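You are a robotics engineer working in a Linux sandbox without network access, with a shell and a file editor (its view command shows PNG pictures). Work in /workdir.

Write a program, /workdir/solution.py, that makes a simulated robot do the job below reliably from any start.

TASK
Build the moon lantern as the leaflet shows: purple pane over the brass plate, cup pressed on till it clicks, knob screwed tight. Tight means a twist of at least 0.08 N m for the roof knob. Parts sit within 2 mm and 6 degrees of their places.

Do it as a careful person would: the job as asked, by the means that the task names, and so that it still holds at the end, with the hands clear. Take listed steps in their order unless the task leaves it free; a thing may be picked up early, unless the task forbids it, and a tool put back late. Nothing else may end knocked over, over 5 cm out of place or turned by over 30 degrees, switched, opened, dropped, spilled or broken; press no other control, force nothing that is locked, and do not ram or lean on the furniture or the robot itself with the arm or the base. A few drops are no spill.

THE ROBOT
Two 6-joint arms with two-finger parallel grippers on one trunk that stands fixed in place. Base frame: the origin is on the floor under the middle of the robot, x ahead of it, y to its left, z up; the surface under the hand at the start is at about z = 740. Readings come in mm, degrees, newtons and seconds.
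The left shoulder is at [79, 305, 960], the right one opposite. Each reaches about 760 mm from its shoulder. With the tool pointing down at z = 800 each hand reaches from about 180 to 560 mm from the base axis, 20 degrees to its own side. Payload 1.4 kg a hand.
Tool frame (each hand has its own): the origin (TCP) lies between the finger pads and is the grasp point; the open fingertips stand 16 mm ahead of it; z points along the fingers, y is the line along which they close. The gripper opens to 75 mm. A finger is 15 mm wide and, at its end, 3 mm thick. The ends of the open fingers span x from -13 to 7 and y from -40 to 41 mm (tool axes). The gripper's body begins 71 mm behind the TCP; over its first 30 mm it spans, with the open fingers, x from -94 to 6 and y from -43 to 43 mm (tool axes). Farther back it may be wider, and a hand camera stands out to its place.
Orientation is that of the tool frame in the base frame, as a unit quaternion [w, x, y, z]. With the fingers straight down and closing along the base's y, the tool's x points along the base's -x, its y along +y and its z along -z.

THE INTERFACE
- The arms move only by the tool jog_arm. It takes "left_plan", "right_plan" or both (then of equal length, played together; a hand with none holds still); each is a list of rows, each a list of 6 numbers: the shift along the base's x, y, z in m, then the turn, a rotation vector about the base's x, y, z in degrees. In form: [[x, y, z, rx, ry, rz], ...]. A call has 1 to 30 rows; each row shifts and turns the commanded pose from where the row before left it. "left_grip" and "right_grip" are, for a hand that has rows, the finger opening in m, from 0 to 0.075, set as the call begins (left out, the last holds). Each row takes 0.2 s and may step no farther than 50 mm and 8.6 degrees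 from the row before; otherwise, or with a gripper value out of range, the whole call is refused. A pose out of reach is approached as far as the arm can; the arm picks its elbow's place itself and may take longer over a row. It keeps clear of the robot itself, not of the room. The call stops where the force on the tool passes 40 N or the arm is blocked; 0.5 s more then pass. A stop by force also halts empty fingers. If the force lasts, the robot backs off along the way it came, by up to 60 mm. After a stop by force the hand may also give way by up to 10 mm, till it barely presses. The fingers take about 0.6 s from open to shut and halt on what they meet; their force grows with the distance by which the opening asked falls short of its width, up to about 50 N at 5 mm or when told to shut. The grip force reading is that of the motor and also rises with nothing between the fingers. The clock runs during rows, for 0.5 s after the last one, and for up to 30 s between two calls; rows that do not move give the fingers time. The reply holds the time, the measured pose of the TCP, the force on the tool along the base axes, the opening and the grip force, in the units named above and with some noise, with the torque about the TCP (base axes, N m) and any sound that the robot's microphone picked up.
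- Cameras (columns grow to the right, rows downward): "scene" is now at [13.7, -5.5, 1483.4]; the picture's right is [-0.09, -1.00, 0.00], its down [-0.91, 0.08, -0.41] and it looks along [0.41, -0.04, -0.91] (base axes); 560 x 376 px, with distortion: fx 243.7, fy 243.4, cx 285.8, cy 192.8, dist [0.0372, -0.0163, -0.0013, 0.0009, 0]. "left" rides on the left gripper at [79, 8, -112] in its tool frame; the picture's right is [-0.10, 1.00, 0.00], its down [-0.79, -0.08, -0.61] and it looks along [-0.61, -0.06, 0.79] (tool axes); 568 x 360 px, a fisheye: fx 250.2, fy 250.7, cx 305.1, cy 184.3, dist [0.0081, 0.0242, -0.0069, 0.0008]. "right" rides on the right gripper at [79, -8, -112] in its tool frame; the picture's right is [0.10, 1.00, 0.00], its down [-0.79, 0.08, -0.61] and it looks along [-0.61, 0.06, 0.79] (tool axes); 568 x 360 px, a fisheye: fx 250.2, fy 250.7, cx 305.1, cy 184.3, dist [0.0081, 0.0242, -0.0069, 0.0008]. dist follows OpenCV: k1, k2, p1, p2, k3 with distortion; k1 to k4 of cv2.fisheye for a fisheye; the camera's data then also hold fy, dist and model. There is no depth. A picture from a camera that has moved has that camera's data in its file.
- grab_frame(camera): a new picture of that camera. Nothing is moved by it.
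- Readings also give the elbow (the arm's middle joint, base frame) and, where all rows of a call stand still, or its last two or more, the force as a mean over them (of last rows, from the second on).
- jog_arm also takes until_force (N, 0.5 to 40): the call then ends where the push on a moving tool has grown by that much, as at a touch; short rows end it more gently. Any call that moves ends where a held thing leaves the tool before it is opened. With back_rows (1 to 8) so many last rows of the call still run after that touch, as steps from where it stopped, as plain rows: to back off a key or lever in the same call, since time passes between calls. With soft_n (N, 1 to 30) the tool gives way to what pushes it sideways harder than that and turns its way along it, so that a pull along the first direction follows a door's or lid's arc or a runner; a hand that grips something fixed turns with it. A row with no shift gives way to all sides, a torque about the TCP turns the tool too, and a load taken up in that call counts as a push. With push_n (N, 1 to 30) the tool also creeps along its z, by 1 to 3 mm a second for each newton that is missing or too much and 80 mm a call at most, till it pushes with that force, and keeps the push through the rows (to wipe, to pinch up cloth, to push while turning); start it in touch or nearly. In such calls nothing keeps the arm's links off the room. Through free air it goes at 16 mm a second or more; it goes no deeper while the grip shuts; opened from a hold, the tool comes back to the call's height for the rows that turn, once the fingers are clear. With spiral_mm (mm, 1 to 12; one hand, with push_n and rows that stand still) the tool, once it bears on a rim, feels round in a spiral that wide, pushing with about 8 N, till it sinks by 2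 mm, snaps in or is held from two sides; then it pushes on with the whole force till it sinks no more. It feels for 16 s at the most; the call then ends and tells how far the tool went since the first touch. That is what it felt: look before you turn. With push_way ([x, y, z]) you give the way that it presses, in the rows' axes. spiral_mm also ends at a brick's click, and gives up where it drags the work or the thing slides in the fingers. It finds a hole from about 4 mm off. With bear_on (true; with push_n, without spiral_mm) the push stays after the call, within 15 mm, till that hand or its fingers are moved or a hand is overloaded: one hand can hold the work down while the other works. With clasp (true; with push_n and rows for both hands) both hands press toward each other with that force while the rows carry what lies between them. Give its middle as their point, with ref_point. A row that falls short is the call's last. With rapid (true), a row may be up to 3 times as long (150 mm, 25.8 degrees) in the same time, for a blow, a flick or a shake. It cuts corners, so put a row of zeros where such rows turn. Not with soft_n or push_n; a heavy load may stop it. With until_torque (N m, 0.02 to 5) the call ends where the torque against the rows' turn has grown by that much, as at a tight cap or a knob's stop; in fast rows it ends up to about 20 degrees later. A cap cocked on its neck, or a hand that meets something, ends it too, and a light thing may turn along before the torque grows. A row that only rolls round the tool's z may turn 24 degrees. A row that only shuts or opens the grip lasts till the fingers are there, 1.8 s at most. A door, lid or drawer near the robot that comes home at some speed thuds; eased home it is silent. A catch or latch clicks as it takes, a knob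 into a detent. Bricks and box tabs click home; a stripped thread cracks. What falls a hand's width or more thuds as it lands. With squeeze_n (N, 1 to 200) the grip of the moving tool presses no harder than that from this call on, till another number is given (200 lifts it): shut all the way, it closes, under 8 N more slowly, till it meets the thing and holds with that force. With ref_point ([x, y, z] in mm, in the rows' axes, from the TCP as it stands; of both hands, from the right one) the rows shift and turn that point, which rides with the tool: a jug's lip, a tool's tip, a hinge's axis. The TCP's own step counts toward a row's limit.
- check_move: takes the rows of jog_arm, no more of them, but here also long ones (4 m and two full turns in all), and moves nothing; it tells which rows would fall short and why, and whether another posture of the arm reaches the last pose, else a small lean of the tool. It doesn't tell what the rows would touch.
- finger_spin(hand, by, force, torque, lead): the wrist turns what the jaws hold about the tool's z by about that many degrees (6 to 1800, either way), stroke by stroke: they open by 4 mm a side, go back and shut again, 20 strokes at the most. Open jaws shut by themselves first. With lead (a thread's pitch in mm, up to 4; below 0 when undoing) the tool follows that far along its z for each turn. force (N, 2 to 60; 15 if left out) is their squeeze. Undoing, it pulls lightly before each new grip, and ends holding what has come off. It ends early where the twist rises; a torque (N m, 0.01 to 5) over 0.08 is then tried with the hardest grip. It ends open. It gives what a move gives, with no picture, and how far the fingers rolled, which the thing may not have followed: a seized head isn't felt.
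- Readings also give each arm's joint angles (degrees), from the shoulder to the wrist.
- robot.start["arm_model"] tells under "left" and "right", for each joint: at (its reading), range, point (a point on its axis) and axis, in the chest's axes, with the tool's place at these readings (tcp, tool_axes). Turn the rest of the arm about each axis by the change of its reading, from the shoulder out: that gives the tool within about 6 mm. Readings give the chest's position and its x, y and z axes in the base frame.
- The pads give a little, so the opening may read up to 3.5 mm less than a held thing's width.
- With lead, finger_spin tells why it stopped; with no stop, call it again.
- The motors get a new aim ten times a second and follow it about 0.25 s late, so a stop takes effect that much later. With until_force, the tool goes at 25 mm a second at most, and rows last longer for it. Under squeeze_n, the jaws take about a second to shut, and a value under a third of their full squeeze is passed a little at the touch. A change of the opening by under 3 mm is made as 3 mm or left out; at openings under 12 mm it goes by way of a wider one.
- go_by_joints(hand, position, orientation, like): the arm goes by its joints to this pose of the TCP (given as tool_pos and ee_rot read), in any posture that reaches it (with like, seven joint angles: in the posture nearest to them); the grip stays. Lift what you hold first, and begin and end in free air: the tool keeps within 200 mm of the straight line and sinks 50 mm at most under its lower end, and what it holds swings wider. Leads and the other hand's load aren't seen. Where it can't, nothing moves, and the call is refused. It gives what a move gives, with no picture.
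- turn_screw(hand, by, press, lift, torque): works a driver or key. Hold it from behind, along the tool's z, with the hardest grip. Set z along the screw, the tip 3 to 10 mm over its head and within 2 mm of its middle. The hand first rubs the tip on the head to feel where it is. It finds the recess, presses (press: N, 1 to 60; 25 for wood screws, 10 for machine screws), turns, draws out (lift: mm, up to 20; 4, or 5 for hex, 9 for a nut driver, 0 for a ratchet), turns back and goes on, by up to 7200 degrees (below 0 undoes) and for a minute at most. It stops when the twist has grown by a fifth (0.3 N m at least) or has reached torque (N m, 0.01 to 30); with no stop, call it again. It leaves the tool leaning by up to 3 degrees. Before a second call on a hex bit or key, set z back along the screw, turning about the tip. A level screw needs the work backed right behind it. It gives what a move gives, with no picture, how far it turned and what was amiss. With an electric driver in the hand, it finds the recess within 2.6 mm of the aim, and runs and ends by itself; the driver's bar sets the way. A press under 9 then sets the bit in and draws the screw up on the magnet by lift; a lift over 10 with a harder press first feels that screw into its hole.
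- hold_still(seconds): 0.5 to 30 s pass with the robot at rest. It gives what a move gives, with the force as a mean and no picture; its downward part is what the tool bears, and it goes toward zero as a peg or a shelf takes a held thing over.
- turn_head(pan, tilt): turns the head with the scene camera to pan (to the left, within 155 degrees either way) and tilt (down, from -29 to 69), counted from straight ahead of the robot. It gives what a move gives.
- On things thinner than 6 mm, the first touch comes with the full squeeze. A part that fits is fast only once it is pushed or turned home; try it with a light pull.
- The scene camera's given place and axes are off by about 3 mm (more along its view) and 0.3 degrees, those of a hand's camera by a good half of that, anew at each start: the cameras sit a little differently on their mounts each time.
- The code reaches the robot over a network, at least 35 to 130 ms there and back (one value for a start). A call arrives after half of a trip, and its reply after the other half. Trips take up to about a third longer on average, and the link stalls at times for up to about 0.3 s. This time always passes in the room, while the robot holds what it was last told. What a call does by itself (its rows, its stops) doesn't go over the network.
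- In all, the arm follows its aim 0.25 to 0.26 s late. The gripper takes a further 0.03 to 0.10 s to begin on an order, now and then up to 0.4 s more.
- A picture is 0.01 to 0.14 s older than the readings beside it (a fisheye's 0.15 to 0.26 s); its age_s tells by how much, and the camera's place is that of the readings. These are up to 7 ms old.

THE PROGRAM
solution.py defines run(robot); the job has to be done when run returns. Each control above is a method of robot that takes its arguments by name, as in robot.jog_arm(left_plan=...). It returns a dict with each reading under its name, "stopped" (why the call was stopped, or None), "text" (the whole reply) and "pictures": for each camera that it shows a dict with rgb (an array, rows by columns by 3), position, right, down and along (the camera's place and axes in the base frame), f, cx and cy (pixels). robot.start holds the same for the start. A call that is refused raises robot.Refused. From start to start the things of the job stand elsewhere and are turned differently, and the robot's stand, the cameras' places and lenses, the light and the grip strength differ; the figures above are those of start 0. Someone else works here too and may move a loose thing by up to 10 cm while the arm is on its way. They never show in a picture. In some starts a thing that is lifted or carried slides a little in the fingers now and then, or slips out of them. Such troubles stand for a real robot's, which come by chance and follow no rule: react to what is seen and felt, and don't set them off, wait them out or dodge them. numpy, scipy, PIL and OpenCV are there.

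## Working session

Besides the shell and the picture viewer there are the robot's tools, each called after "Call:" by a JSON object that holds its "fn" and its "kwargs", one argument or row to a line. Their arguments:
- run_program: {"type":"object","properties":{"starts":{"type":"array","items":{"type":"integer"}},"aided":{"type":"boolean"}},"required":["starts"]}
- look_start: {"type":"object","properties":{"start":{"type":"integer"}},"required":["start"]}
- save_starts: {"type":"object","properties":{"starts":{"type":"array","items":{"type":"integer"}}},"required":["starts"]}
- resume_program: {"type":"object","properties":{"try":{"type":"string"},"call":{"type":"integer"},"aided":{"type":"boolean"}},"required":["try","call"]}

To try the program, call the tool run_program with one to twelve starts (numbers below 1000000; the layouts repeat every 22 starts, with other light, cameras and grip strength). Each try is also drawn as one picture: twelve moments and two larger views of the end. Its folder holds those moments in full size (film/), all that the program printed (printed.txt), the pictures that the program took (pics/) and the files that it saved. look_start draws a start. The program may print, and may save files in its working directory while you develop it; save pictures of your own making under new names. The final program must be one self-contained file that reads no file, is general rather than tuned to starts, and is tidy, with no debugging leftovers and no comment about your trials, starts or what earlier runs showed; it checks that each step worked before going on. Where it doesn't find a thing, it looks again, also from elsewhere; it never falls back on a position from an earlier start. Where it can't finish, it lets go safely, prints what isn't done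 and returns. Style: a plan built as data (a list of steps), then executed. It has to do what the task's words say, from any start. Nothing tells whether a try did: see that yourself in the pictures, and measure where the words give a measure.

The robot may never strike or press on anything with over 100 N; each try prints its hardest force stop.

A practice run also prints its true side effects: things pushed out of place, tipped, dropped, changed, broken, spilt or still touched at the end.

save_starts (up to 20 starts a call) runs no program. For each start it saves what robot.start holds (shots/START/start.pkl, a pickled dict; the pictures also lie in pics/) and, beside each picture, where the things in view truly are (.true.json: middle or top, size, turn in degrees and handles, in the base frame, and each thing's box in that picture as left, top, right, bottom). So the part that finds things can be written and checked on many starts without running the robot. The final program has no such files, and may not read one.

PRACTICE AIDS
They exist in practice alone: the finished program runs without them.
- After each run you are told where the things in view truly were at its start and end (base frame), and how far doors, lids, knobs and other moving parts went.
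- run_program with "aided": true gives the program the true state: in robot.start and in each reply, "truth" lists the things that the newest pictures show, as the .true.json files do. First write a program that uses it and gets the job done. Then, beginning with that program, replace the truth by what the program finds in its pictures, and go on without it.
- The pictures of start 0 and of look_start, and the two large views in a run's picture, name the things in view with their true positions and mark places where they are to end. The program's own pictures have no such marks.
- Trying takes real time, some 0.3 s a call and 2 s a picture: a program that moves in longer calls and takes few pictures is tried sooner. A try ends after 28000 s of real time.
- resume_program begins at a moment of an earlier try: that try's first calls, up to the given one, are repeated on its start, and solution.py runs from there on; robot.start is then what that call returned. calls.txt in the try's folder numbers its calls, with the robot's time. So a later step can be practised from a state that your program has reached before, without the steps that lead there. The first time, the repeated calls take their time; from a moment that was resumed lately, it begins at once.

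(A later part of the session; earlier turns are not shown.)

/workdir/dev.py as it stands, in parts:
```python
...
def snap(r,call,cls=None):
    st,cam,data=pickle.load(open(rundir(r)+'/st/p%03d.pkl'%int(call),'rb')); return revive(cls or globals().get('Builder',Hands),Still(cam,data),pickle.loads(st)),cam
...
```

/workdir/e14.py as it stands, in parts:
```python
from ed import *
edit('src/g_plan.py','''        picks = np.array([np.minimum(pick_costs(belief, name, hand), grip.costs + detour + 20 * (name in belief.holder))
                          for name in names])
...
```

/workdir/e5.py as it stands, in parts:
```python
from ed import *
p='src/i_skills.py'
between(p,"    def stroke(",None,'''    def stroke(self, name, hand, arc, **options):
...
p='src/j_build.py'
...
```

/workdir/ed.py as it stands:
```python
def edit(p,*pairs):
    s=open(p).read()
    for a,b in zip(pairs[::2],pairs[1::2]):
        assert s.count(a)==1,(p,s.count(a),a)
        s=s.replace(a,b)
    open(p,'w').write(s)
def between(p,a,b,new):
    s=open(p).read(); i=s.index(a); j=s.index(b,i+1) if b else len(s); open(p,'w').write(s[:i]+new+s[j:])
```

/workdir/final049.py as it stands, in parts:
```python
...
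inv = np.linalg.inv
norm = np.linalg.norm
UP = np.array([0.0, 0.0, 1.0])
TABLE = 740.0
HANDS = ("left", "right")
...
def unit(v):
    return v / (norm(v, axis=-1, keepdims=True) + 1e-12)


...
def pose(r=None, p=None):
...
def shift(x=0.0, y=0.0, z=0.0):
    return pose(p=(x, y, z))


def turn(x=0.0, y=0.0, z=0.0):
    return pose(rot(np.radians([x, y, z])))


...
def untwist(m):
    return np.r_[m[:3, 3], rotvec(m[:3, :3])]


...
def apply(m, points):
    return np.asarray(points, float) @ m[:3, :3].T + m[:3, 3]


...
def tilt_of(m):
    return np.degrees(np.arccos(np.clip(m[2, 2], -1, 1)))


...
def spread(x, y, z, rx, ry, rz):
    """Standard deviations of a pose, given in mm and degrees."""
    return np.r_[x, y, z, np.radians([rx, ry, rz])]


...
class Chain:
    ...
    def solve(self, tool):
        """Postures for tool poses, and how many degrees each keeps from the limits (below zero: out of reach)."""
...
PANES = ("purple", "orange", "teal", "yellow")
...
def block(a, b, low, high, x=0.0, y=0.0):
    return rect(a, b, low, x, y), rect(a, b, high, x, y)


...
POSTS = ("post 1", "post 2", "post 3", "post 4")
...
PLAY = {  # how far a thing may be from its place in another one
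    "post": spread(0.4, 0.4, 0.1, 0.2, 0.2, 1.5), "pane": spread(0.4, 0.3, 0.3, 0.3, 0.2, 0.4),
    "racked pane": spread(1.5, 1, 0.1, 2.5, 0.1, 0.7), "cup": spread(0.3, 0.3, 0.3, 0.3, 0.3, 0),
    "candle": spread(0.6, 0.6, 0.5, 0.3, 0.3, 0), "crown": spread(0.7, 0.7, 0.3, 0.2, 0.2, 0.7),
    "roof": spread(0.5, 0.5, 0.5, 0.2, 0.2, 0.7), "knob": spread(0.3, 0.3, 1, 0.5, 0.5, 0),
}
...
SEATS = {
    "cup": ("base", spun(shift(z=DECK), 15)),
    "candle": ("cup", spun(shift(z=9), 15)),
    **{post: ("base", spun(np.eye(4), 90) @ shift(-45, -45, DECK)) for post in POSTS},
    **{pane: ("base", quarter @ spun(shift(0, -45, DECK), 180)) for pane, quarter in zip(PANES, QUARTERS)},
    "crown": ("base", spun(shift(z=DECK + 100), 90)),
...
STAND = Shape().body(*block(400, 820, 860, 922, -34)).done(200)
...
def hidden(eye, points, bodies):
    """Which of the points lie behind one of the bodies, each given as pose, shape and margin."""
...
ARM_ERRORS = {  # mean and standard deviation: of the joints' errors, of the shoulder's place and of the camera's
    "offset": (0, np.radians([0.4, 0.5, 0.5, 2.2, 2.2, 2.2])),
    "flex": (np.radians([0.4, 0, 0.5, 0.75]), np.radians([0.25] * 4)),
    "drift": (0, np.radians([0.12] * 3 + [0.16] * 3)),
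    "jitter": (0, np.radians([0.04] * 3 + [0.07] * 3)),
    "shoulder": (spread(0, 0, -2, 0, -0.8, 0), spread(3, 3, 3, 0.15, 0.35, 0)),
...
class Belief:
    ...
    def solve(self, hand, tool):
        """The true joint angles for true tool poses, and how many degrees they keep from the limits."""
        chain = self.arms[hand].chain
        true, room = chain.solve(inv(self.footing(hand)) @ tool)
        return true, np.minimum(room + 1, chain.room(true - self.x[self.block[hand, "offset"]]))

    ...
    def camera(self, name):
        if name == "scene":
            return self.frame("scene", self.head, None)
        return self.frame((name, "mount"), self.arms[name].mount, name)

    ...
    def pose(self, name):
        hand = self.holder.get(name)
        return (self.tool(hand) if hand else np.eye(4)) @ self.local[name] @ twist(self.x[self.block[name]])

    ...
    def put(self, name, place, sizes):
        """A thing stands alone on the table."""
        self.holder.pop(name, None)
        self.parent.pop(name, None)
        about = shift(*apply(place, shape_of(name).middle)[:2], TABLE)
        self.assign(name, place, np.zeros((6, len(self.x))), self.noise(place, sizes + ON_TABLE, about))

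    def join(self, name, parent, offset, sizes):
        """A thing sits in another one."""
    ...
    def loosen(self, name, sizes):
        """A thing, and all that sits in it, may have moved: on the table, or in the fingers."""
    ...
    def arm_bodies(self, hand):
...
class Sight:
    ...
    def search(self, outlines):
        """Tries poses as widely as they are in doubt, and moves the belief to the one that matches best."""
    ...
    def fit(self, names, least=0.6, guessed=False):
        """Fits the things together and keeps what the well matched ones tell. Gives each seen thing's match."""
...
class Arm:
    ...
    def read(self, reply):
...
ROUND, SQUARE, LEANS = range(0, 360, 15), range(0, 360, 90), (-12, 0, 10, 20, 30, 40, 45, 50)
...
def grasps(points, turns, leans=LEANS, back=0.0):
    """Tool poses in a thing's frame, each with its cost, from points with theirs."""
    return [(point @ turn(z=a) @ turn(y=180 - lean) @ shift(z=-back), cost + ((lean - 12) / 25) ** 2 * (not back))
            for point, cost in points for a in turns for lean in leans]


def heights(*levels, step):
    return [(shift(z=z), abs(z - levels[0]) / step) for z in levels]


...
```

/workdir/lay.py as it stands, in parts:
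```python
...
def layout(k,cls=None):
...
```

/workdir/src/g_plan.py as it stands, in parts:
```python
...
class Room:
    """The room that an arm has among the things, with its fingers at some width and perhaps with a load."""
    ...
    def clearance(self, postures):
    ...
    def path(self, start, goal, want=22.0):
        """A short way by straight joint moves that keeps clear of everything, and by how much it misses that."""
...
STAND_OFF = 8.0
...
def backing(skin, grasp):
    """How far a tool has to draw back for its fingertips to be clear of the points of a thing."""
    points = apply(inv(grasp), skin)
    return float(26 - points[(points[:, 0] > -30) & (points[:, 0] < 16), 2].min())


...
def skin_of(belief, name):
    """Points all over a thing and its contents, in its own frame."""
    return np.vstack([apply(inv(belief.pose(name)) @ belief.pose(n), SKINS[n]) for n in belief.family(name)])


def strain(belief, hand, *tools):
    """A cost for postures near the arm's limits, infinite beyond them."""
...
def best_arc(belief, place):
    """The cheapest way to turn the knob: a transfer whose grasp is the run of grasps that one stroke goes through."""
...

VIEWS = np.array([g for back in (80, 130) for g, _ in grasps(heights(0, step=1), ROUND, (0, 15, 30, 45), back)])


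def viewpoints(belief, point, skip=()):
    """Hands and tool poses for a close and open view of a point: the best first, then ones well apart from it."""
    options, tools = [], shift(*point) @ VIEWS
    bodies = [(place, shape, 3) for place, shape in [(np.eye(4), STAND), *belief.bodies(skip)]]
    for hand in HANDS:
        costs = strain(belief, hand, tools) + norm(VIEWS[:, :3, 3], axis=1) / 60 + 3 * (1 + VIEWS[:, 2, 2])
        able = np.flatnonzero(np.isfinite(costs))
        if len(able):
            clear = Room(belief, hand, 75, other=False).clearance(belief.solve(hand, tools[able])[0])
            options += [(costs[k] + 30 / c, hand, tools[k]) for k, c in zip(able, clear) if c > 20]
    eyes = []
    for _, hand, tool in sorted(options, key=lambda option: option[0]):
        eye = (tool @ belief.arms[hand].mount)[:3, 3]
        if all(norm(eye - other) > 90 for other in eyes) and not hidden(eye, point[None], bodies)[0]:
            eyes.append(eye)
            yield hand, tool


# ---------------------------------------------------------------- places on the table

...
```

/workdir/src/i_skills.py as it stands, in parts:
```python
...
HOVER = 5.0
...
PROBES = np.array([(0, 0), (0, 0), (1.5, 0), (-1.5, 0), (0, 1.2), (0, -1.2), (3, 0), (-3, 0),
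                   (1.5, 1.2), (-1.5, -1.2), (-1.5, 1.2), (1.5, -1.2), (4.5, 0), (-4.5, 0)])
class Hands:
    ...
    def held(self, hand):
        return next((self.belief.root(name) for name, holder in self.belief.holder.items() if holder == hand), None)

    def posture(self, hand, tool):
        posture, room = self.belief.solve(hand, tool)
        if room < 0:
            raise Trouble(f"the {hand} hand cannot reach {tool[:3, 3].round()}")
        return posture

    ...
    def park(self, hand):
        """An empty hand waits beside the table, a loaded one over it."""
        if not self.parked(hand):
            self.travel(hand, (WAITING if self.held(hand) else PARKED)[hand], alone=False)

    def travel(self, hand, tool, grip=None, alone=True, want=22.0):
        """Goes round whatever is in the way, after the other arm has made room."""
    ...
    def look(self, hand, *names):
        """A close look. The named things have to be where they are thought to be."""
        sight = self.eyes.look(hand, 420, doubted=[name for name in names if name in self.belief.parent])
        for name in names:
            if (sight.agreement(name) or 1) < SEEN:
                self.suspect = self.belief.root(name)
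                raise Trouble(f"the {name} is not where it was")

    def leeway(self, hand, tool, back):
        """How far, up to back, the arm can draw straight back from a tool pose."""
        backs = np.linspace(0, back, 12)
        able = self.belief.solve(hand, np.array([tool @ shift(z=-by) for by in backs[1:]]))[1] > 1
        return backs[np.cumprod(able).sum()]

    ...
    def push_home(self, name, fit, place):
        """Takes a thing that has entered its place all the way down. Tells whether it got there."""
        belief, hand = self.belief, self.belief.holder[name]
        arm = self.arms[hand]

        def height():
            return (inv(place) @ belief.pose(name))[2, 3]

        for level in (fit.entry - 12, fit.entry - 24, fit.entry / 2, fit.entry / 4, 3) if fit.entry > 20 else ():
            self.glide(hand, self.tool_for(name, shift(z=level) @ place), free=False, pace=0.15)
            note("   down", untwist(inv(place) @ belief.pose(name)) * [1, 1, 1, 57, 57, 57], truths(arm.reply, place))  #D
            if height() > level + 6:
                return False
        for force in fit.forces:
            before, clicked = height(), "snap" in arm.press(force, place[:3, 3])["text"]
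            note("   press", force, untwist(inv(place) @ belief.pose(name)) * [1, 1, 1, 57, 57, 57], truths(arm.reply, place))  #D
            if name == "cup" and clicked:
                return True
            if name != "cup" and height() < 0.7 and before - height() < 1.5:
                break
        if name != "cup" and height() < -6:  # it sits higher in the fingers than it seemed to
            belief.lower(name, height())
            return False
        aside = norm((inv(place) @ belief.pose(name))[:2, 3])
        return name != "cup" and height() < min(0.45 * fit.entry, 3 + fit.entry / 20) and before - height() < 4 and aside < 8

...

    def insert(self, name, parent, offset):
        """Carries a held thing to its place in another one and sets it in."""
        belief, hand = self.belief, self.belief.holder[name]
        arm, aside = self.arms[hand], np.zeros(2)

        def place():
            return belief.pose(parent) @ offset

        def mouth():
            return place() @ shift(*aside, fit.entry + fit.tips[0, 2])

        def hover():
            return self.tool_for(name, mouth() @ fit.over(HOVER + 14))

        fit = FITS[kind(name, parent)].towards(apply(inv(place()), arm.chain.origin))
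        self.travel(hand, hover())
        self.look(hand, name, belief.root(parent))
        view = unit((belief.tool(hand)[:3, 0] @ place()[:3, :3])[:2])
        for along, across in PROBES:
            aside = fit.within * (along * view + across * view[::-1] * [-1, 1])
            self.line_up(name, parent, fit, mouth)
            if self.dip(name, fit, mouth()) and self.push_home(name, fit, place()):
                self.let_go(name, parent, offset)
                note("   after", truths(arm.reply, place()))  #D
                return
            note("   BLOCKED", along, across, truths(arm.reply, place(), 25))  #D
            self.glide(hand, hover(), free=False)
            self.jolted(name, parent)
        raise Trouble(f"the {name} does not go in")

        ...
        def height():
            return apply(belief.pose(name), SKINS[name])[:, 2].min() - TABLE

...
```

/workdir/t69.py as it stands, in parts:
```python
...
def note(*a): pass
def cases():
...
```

View /workdir/v/a.png

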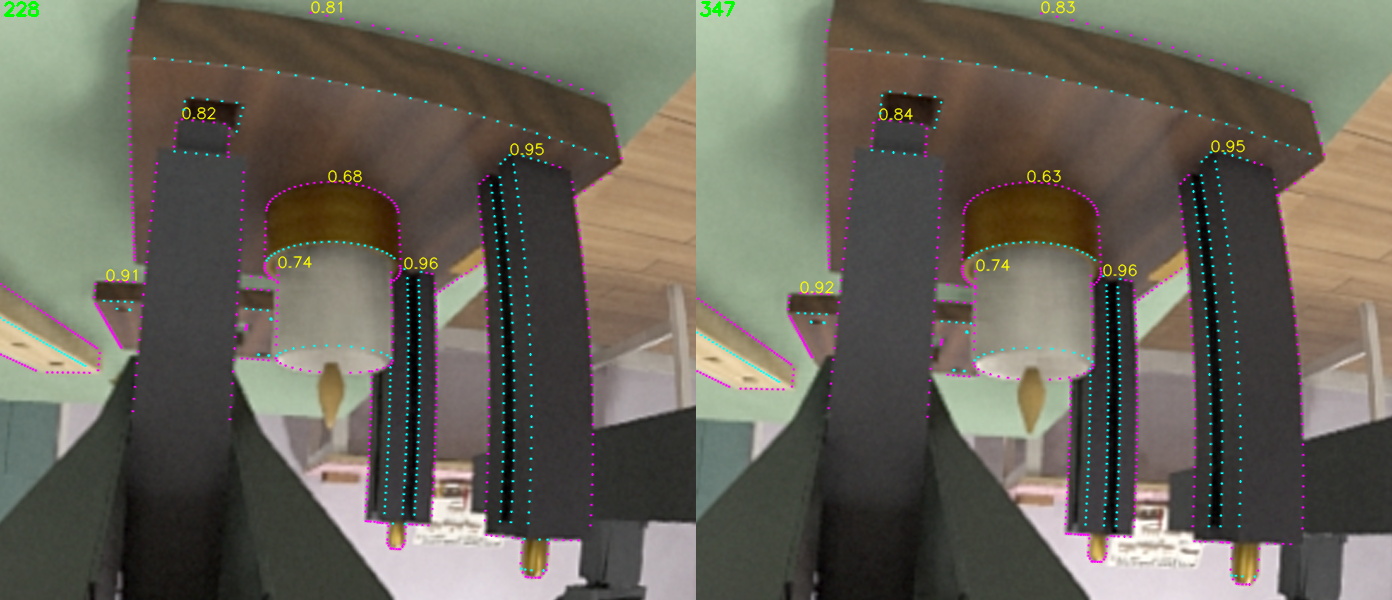

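```bash
cd /workdir; cat > t72.py <<'E'
import glob,re
for f in sorted(glob.glob('runs/03[1-9]_*/notes.txt')+glob.glob('runs/04[0-9]_*/notes.txt')):
    L=open(f).read().split('\n'); pr=None
    for i,l in enumerate(L):
        m=re.search(r'PLAN (post \d|\w+)',l)
        if m: cur=m.group(1)
        m=re.search(r'press (\d+) \[([-\d.]+),([-\d.]+),([-\d.]+)',l)
        if m:
            h=float(m.group(4))
            if pr is not None and pr-h>=4 and cur!='cup' and ' press ' not in L[i+1]: print(f[5:17],cur,pr,re.sub(r'base\S+ ','',l)[:110],'|',re.sub(r'\s+',' ',L[i+1])[:40])
            pr=h
        else: pr=None
E
python t72.py; cat x9.py
```

```text
032_start49/ candle 3.4 [147]    press 3 [-0.6,-1.0,-0.6,0.1,0.8,-0.2] base(375,-22,754/-163/0) | [151] confirm candle 0.93
032_start52/ candle 3.2 [104]    press 5 [-1.3,-1.0,-1.0,-0.2,0.9,0.0] base(374,-7,754/85/0) | [108] confirm candle 0.91
032_start56/ candle 3.3 [122]    press 5 [-3.1,-1.5,-1.0,-0.4,1.4,0.1] base(421,-35,754/91/0) | [126] confirm candle 0.76
033_start52/ post 3 5.8 [189]    press 8 [1.9,1.6,-4.6,1.0,-1.4,-0.0] post(415,-57,811/84/1) | [193] confirm post 3 0.96
034_start44/ candle 7.3 [114]    press 5 [-1.4,-0.6,-1.2,-0.3,1.2,-0.2] base(298,-55,754/19/0) | [118] confirm candle 0.92
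034_start45/ post 2 8.1 [130]    press 8 [0.6,0.4,-1.5,1.2,0.5,0.2] post(290,-68,811/7/1) | [134] confirm post 2 0.91
034_start47/ post 2 10.1 [144]    press 8 [-1.4,0.3,-0.2,-0.7,1.0,0.0] post(273,-21,811/-91/2) | [148] confirm post 2 0.93
034_start47/ post 4 8.3 [197]    press 8 [-0.6,0.6,-1.4,1.2,0.3,-0.3] post(272,-110,811/-1/1) | [201] confirm post 4 0.95
034_start61/ post 3 8.9 [181]    press 8 [2.3,0.2,-1.1,-0.6,-1.2,-0.1] post(416,38,811/-180/2) | [185] confirm post 3 0.92
034_start62/ candle 2.2 [90]    press 3 [-0.5,-1.2,-1.8,-0.9,1.3,0.0] base(375,-12,754/5/0) | [94] confirm candle 0.91
034_start65/ post 1 7.9 [135]    press 8 [0.1,2.2,-2.1,1.6,-0.9,-0.1] post(377,-55,811/96/1) | [139] confirm post 1 0.93
035_start73/ post 2 7.9 [141]    press 4 [-3.2,0.5,-0.7,1.1,1.4,-0.2] post(373,-10,812/3/1) | [145] confirm post 2 0.92
035_start73/ post 4 8.4 [197]    press 4 [0.3,0.3,-0.6,0.9,-0.7,0.1] post(465,-5,811/93/1) | [201] confirm post 4 0.96
035_start74/ candle 7.5 [107]    press 5 [-1.7,-0.6,-0.5,-0.8,1.1,-0.1] base(376,-6,754/85/0) | [111] confirm candle 0.91
035_start74/ post 2 7.3 [159]    press 8 [-1.7,-1.8,-0.7,-1.1,0.9,-0.1] post(336,42,811/-95/1) | [163] confirm post 2 0.94
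035_start79/ post 4 8.1 [221]    press 4 [-0.1,0.7,-0.2,0.9,1.2,0.0] post(271,-84,812/-17/2) | [225] confirm post 4 0.87
035_start85/ candle 6.2 [90]    press 3 [-0.9,-0.8,0.6,-0.6,1.1,-0.1] base(325,-64,754/-90/0) | [94] confirm candle 0.91
035_start85/ post 3 2.1 [172]    press 4 [0.6,1.4,-2.1,0.9,-0.6,0.0] post(371,-108,811/91/1) | [176] confirm post 3 0.93
035_start93/ post 2 3.8 [210]    press 4 [0.6,-1.1,-0.2,-0.9,0.5,-0.1] post(342,18,812/-87/1) | [214] confirm post 2 0.93
035_start93/ post 3 8.1 [245]    press 4 [0.4,0.7,-1.1,1.0,-0.7,-0.1] post(436,-68,811/92/1) | [249] confirm post 3 0.96
037_start100 post 1 8.6 [139]    press 8 [1.4,-0.3,-0.8,-0.6,-1.2,-0.1] post(451,7,811/-179/1) | [139] BLOCKED 0.0 0.0 post(451,7,811/-17
037_start102 candle 4.2 [80]    press 5 [-4.0,2.3,-0.3,0.8,1.2,-0.2] base(314,-46,754/91/0) | [80] BLOCKED 0.0 0.0 base(314,-46,754/91
037_start102 candle 3.8 [88]    press 5 [-4.7,2.8,-0.2,1.0,1.1,-0.4] base(313,-45,754/91/0) | [92] confirm candle 0.81
037_start105 post 4 8.2 [205]    press 8 [1.1,-0.1,-1.8,0.8,-1.2,0.0] post(404,-50,811/90/2) | [205] BLOCKED 0.0 0.0 post(404,-50,811/9
037_start108 candle 4.2 [81]    press 5 [-1.3,1.2,-1.7,-0.4,1.2,0.3] base(301,-33,754/-80/0) | [81] BLOCKED 0.0 0.0 base(301,-33,754/-8
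037_start109 post 4 7.9 [207]    press 8 [-1.8,0.2,-1.6,1.2,0.7,-0.2] post(286,-65,811/6/1) | [207] BLOCKED 0.0 0.0 post(286,-65,811/6
039_start105 candle 5.3 [89]    press 5 [-1.3,-1.5,-1.0,-0.5,1.4,-0.3] base(357,-4,754/-90/0) | [89] BLOCKED 0.0 0.0 base(357,-4,754/-90
039_start117 post 4 6.7 [196]    press 8 [0.9,0.4,-3.0,1.0,-1.1,0.2] post(463,-6,811/92/1) | [196] BLOCKED 0.0 0.0 post(463,-6,811/92
039_start117 post 4 7.2 [206]    press 8 [1.5,0.4,-2.7,0.9,-1.0,0.1] post(463,-6,811/92/1) | [206] BLOCKED 0.0 0.0 post(463,-6,811/92
039_start117 post 4 7.2 [214]    press 8 [1.1,0.4,-2.8,0.7,-1.2,0.3] post(462,-6,811/92/1) | [214] BLOCKED 1.5 0.0 post(462,-6,811/92
048_start148 post 3 9.0 [174]    press 8 [1.6,-0.8,-0.6,-0.7,-0.9,-0.0] post(438,0,811/169/2) | [174] BLOCKED 0.0 0.0 post(438,0,811/169
exec(open('/workdir/xlib.py').read())
def main(robot):
    h,b=resume(robot,'039_start114',425)
    h.eyes.in_reach=np.logical_or(*[around(arm.chain.origin, 750) for arm in b.arms.values()])
    undone=carry_out(h,PLAN); print('undone',len(undone))
```

```bash
cd /workdir && python - <<'E'
from ed import *
edit('src/i_skills.py',
'''        for force in fit.forces:
            before, clicked''','''        for count, force in enumerate(fit.forces + fit.forces[-1:], 1):
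            before, clicked''',
'''            if name != "cup" and height() < 0.7 and before - height() < 1.5:
                break
''','''            sunk = before - height()
            if name != "cup" and height() < 0.7 and sunk < 1.5 or count == len(fit.forces) and sunk < 4:
                break
''',
'and before - height() < 4 and aside < 8','and sunk < 4 and aside < 8',
'''    def insert(self, name, parent, offset):''','''    def side_look(self, name, point):
        """A camera is least sure along its own view, so the free hand looks at a held thing from another side."""
        belief, hand = self.belief, self.belief.holder[name]
        helper = HANDS[hand == "left"]
        for _, tool in islice(viewpoints(belief, point, [name], busy=hand), 0 if self.held(helper) else 2):
            with suppress(Trouble):
                self.travel(helper, tool, alone=False, want=40)
                belief.loosen(name, spread(2, 0, 2, 0, 2, 0))
                was = untwist(inv(belief.pose("base")) @ belief.pose(name) @ shift(z=-12))  #D
                self.eyes.look(helper, 420)
                note("   SIDE", (untwist(inv(belief.pose("base")) @ belief.pose(name) @ shift(z=-12)) - was) * [1, 1, 1, 57, 57, 57])  #D
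        self.park(helper)

    def insert(self, name, parent, offset):''',
'''        for along, across in PROBES:
''','''        for count, (along, across) in enumerate(PROBES):
            if name in POSTS and count == 2:
                self.side_look(name, mouth()[:3, 3] + (HOVER + 20) * UP)
''')
between('src/g_plan.py','def viewpoints(','# ---------------------------------------------------------------- places on the table','''def viewpoints(belief, point, skip=(), busy=None):
    """Hands and tool poses for a close and open view of a point: the best first, then ones well apart from it.

    A busy hand stays where it is, and the view is then best across its own."""
    options, tools = [], shift(*point) @ VIEWS
    bodies = [(np.eye(4), STAND), *belief.bodies(skip), *(belief.arm_bodies(busy) if busy else ())]
    along = unit(point - belief.camera(busy)[0][:3, 3]) if busy else np.zeros(3)
    for hand in [hand for hand in HANDS if hand != busy]:
        eyes = (tools @ belief.arms[hand].mount)[:, :3, 3]
        costs = strain(belief, hand, tools) + norm(VIEWS[:, :3, 3], axis=1) / 60 + 3 * (1 + VIEWS[:, 2, 2])
        costs += 6 * (unit(point - eyes) @ along) ** 2
        able = np.flatnonzero(np.isfinite(costs))
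        if len(able):
            clear = Room(belief, hand, 75, other=bool(busy)).clearance(belief.solve(hand, tools[able])[0])
            options += [(costs[k] + 30 / c, hand, tools[k], eyes[k]) for k, c in zip(able, clear) if c > (25 if busy else 20)]
    eyes, bodies = [], [(place, shape, 3) for place, shape in bodies]
    for _, hand, tool, eye in sorted(options, key=lambda option: option[0]):
        if all(norm(eye - other) > 90 for other in eyes) and not hidden(eye, point[None], bodies)[0]:
            eyes.append(eye)
            yield hand, tool


''')
E
cat > t73.py <<'E'
import os; os.environ['OMP_NUM_THREADS']=os.environ['OPENBLAS_NUM_THREADS']='1'
import sys; sys.argv=sys.argv[:1]
from t69 import *
C=cases(); C=[k for i,k in enumerate(C) if k['blocked']>1 or float(k['lean'])>=40 or i%9==0]
for k in C:
    try: h,cam=snap(k['run'],k['post'][1])
    except Exception as e: continue
    b=h.belief; hand=k['hand']; helper=HANDS[hand=='left']; p=(b.pose('base')@h.chosen_seat)[:3,3]+25*UP; o=[]
    for _,tool in islice(viewpoints(b,p,[k['name']],busy=hand),2):
        eye=(tool@b.arms[helper].mount)[:3,3]; way,miss=Room(b,helper,h.arms[helper].width).path(b.posture(helper),h.posture(helper,tool),40)
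        o.append('ang %d dist %d miss %d'%(np.degrees(np.arccos(unit(p-eye)@unit(p-b.camera(hand)[0][:3,3]))),norm(p-eye),miss))
    print(k['run'][4:],k['name'],hand,k['lean'],k['blocked'],o)
E
python t73.py; cat lay.py | head -20
```

```text
start49 post 1 left 30.0 1 []
start49 post 2 left 20.0 4 []
start49 post 4 left 20.0 3 []
start56 post 1 left 20.0 2 []
start56 post 2 left 20.0 1 []
start60 post 4 right 45.0 0 ['ang 117 dist 255 miss 10', 'ang 120 dist 255 miss 10']
start44 post 1 left 10.0 0 []
start46 post 4 left 10.0 0 []
start50 post 1 left 40.0 0 []
start61 post 2 left 10.0 0 ['ang 70 dist 255 miss 10']
start65 post 4 left 10.0 0 []
start74 post 2 left 20.0 0 []
start79 post 2 left 20.0 0 []
start81 post 3 left 10.0 0 []
start82 post 3 left 40.0 0 ['ang 115 dist 254 miss 10', 'ang 109 dist 254 miss 10']
start82 post 4 right 50.0 0 []
start86 post 3 left 10.0 0 []
start93 post 1 left 30.0 3 []
start100 post 4 left 30.0 0 []
start103 post 3 left 10.0 0 []
start104 post 4 right 45.0 0 ['ang 115 dist 254 miss 10', 'ang 118 dist 254 miss 10']
start106 post 3 left 10.0 0 []
start78 post 2 left 20.0 0 []
start102 post 3 left 10.0 0 []
start113 post 2 left 10.0 0 []
start115 post 4 left 20.0 0 []
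start119 post 3 left 10.0 0 []
start126 post 4 right 45.0 0 ['ang 117 dist 254 miss 10', 'ang 121 dist 254 miss 10']
start148 post 3 left 40.0 1 ['ang 115 dist 255 miss 10']
start148 post 4 right 50.0 13 []
from dev import *
class R0:
    def __init__(s,st): s.start=st
    def grab_frame(s,camera): return s.start
def layout(k,cls=None):
    st=pickle.load(open(f'shots/{k}/start.pkl','rb')); h=(cls or globals().get('Builder',Hands))(R0(st)); b=h.belief
    S=h.eyes.sight('scene'); h.eyes.map_table(S)
    th={}
    for f in sorted(glob.glob(f'shots/{k}/pics/*.true.json')):
        for t in json.load(open(f))['things']: th[t['name']]=t
    TP=true_poses([t for t in th.values() if t['name'] not in('grooved post','lantern pane')])
    for n,p in TP.items(): b.put(n,p,spread(1,1,0,0,0,1))
    h.eyes.discover(S,"leaflet",ANYWHERE)
    for a in h.arms.values(): a.q=a.aim=b.solve(a.hand,PARKED[a.hand])[0]
    h.S=S
    return h,b
def plan_view(h,extra=(),heat=None):
    b=h.belief; im=np.dstack([(h.eyes.table>0)*v for v in (60,110,60)]).astype(np.uint8)
    if heat is not None: im[...,2]=heat
    im=cv2.resize(im,None,fx=2,fy=2,interpolation=cv2.INTER_NEAREST)
```

Call:
{"fn": "save_starts", "kwargs": {
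  "starts": [174]
}}

```text
shots/174: start.pkl, pics/000_scene.true.json, pics/000_right.true.json, pics/000_left.true.json
```

```bash
cd /workdir && cat > t74.py <<'E'
import os; os.environ['OMP_NUM_THREADS']=os.environ['OPENBLAS_NUM_THREADS']='1'
import sys; sys.argv=sys.argv[:1]
from t69 import *
C=cases(); C=[k for i,k in enumerate(C) if k['blocked']>1 or float(k['lean'])>=50 or i%25==0]
V=np.array([g for back in (80, 130,180) for g, _ in grasps(heights(0, step=1), ROUND, (0, 15, 30, 45,60), back)])
for k in C:
    try: h,cam=snap(k['run'],k['post'][1])
    except Exception as e: continue
    b=h.belief; hand=k['hand']; helper=HANDS[hand=='left']; p=(b.pose('base')@h.chosen_seat)[:3,3]+25*UP
    tools=shift(*p)@V; able=np.flatnonzero(np.isfinite(strain(b,helper,tools))); 
    if not len(able): print(k['run'],'none'); continue
    clear=Room(b,helper,75).clearance(b.solve(helper,tools[able])[0]); ok=able[clear>25]
    eyes=(tools[ok]@b.arms[helper].mount)[:,:3,3]; bodies=[(pl,s,0) for pl,s in [*b.bodies([k['name']]),*b.arm_bodies(hand)]]
    pts=apply(b.pose(k['name']),np.array([[0,0,z] for z in range(-10,101,10)],float))
    vis=np.array([(~hidden(e,pts,bodies)) for e in eyes]).reshape(len(ok),-1) if len(ok) else np.zeros((0,12),bool)
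    ang=np.degrees(np.arccos(unit(p-eyes)@unit(p-b.camera(hand)[0][:3,3])))
    best=np.argsort(-vis.sum(1))[:3]
    print(k['run'][4:],k['name'],hand,k['lean'],p[:2].round(),'able',len(able),'clear',len(ok),[(''.join('.#'[v] for v in vis[j].astype(int)),int(ang[j]),int(norm(p-eyes[j]))) for j in best])
E
python t74.py
```

```text
start49 post 1 left 30.0 [433.  23.] able 114 clear 10 [('############', 105, 302), ('############', 119, 302), ('############', 103, 302)]
start49 post 2 left 20.0 [347. -71.] able 149 clear 7 [('#######.....', 51, 302), ('######......', 73, 255), ('######......', 60, 302)]
start49 post 4 left 20.0 [342.  18.] able 134 clear 5 [('############', 113, 302), ('############', 97, 302), ('......######', 98, 302)]
start56 post 1 left 20.0 [465.  10.] able 98 clear 12 [('############', 115, 255), ('############', 115, 255), ('############', 113, 255)]
start46 post 2 left 20.0 [385. -92.] able 147 clear 5 [('######......', 57, 303), ('######......', 68, 303), ('#####.......', 66, 303)]
start62 post 4 left 20.0 [333. -56.] able 144 clear 6 [('######......', 85, 208), ('######......', 72, 255), ('######......', 58, 303)]
start80 post 1 left 10.0 [309.  92.] able 113 clear 10 [('######......', 82, 254), ('######......', 90, 254), ('######......', 80, 302)]
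start82 post 4 right 50.0 [424. -87.] able 65 clear 12 [('############', 120, 302), ('############', 105, 302), ('############', 102, 302)]
start93 post 1 left 30.0 [433.  22.] able 114 clear 10 [('############', 104, 303), ('############', 119, 303), ('############', 104, 303)]
start101 post 2 left 20.0 [ 356. -110.] able 148 clear 6 [('######......', 84, 255), ('######......', 62, 303), ('######......', 82, 303)]
start109 post 4 left 10.0 [288. -65.] able 143 clear 2 [('############', 109, 255), ('############', 108, 255)]
start114 post 4 left 20.0 [334. -82.] able 144 clear 7 [('######......', 70, 255), ('######......', 80, 255), ('######......', 68, 303)]
start146 post 2 left 10.0 [310.   2.] able 139 clear 10 [('######......', 86, 207), ('######......', 75, 254), ('######......', 83, 254)]
start148 post 4 right 50.0 [424. -89.] able 64 clear 12 [('############', 118, 302), ('############', 103, 302), ('############', 101, 302)]
```

```bash
cd /workdir && python - <<'E'
from ed import *
edit('src/g_plan.py',
'''VIEWS = np.array([g for back in (80, 130) for g, _ in grasps(heights(0, step=1), ROUND, (0, 15, 30, 45), back)])
''','''VIEWS, SIDE_VIEWS = (np.array([g for back in backs for g, _ in grasps(heights(0, step=1), ROUND, leans, back)])
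                     for backs, leans in (((80, 130), (0, 15, 30, 45)), ((80, 130, 180), range(0, 61, 10))))
''',
'''    options, tools = [], shift(*point) @ VIEWS
''','''    views = SIDE_VIEWS if busy else VIEWS
    options, tools = [], shift(*point) @ views
''',
'norm(VIEWS[:, :3, 3], axis=1) / 60 + 3 * (1 + VIEWS[:, 2, 2])','norm(views[:, :3, 3], axis=1) / 60 + 3 * (1 + views[:, 2, 2])')
edit('src/i_skills.py','def side_look(self, name, point):','def side_look(self, name):','viewpoints(belief, point, [name], busy=hand)','viewpoints(belief, belief.pose(name)[:3, 3], [name], busy=hand)','self.side_look(name, mouth()[:3, 3] + (HOVER + 20) * UP)','self.side_look(name)')
edit('t73.py',"p=(b.pose('base')@h.chosen_seat)[:3,3]+25*UP","p=b.pose(k['name'])[:3,3]")
E
python t73.py | awk '{printf "%s; ", $0} END {print ""}' | sed 's/ miss 10//g; s/post /p/g; s/start//g; s/ang //g; s/dist //g' | fold -w 220
cat > t75.py <<'E'
from lay import *
h,b=layout(174); rng=np.random.default_rng(0)
b.put('base',shift(300,-36,TABLE)@turn(z=-80),spread(1,1,0,0,0,1))
for n in ('cup','candle'): b.join(n,SEATS[n][0],SEATS[n][1][0],PLAY[n])
for i,n in enumerate(POSTS): b.join(n,'base',SEATS[n][1][i],PLAY['post'])
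for n in PANES: b.join(n,'base',SEATS[n][1][0],PLAY['pane'])
for n in ('crown','roof','knob'): b.join(n,SEATS[n][0],SEATS[n][1][0],PLAY[n])
hand='right'
for trial in range(14):
    b.x[b.block[hand,'offset']]=rng.normal(size=6)*ARM_ERRORS['offset'][1]*(trial>0)
    cost,hd,arc,_=best_arc(b,shift(*b.pose('knob')[:3,3])); o=[]
    for k in range(0,len(arc),2):
        g=shift(*b.pose('knob')[:3,3])@arc[k]; back=backing(skin_of(b,'knob'),inv(b.pose('knob'))@g)+STAND_OFF; lee=h.leeway(hd,g,back); tool=g@shift(z=-lee)
        R=Room(b,hd,75); way,miss=R.path(b.posture(hd),h.posture(hd,tool)); o.append('%d:%d/%d'%(k,lee,miss))
    print(trial,hd,len(arc),round(180-tilt_of(arc[0])),'back %d'%back,' '.join(o))
E
python t75.py
```

```text
49 p1 left 30.0 1 ['100 302', '123 255']; 49 p2 left 20.0 4 ['75 255', '73 302']; 49 p4 left 20.0 3 ['92 302', '88 302']; 56 p1 left 20.0 2 ['85 255 miss 16', '91 302']; 56 p2 left 20.0 1 ['66 255', '73 302']; 60 p4 righ
t 45.0 0 ['90 302', '113 255']; 44 p1 left 10.0 0 ['90 302', '96 302']; 46 p4 left 10.0 0 ['95 303']; 50 p1 left 40.0 0 ['87 302', '98 302']; 61 p2 left 10.0 0 ['86 208', '66 255']; 65 p4 left 10.0 0 ['96 303']; 74 p2 le
ft 20.0 0 ['94 302', '94 302']; 79 p2 left 20.0 0 ['77 255']; 81 p3 left 10.0 0 []; 82 p3 left 40.0 0 ['90 302', '98 302']; 82 p4 right 50.0 0 ['93 302', '104 302']; 86 p3 left 10.0 0 ['95 303', '94 303']; 93 p1 left 30.
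0 3 ['97 303', '100 303']; 100 p4 left 30.0 0 ['68 302', '62 254']; 103 p3 left 10.0 0 ['84 302']; 104 p4 right 45.0 0 ['88 302', '100 302']; 106 p3 left 10.0 0 ['96 302']; 78 p2 left 20.0 0 ['66 255', '73 303']; 102 p3 
left 10.0 0 ['97 303', '96 303']; 113 p2 left 10.0 0 ['96 302']; 115 p4 left 20.0 0 ['75 254', '73 302']; 119 p3 left 10.0 0 ['72 303', '66 303']; 126 p4 right 45.0 0 ['90 302', '112 254']; 148 p3 left 40.0 1 ['90 303', 
'99 303']; 148 p4 right 50.0 13 ['93 302', '104 302']; 
0 right 19 15 back 48 0:35/0 2:48/0 4:48/0 6:48/0 8:48/0 10:48/0 12:48/0 14:48/0 16:48/0 18:39/0
1 right 17 15 back 48 0:35/0 2:48/0 4:48/0 6:48/0 8:48/0 10:48/0 12:48/0 14:48/0 16:39/0
2 right 18 15 back 48 0:39/0 2:48/0 4:48/0 6:48/0 8:48/0 10:48/0 12:48/0 14:48/0 16:43/0
3 right 11 0 back 49 0:26/14 2:31/6 4:35/0 6:44/0 8:49/0 10:49/0
4 right 18 15 back 48 0:39/0 2:48/0 4:48/0 6:48/0 8:48/0 10:48/0 12:48/0 14:48/0 16:43/0
5 right 11 0 back 49 0:26/14 2:31/5 4:35/0 6:44/0 8:49/0 10:49/0
6 right 11 0 back 49 0:26/14 2:31/5 4:35/0 6:44/0 8:49/0 10:49/0
7 right 19 15 back 48 0:30/0 2:48/0 4:48/0 6:48/0 8:48/0 10:48/0 12:48/0 14:48/0 16:48/0 18:35/0
8 right 17 15 back 48 0:35/0 2:48/0 4:48/0 6:48/0 8:48/0 10:48/0 12:48/0 14:48/0 16:39/0
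9 right 11 0 back 49 0:26/13 2:31/5 4:35/0 6:44/0 8:49/0 10:49/0
10 right 18 15 back 48 0:39/0 2:48/0 4:48/0 6:48/0 8:48/0 10:48/0 12:48/0 14:48/0 16:48/0
11 left 16 15 back 48 0:30/0 2:48/0 4:48/0 6:48/0 8:48/0 10:48/0 12:48/0 14:43/0
12 right 17 15 back 48 0:35/0 2:48/0 4:48/0 6:48/0 8:48/0 10:48/0 12:48/0 14:48/0 16:39/0
13 right 18 15 back 48 0:39/0 2:48/0 4:48/0 6:48/0 8:48/0 10:48/0 12:48/0 14:48/0 16:48/0
```

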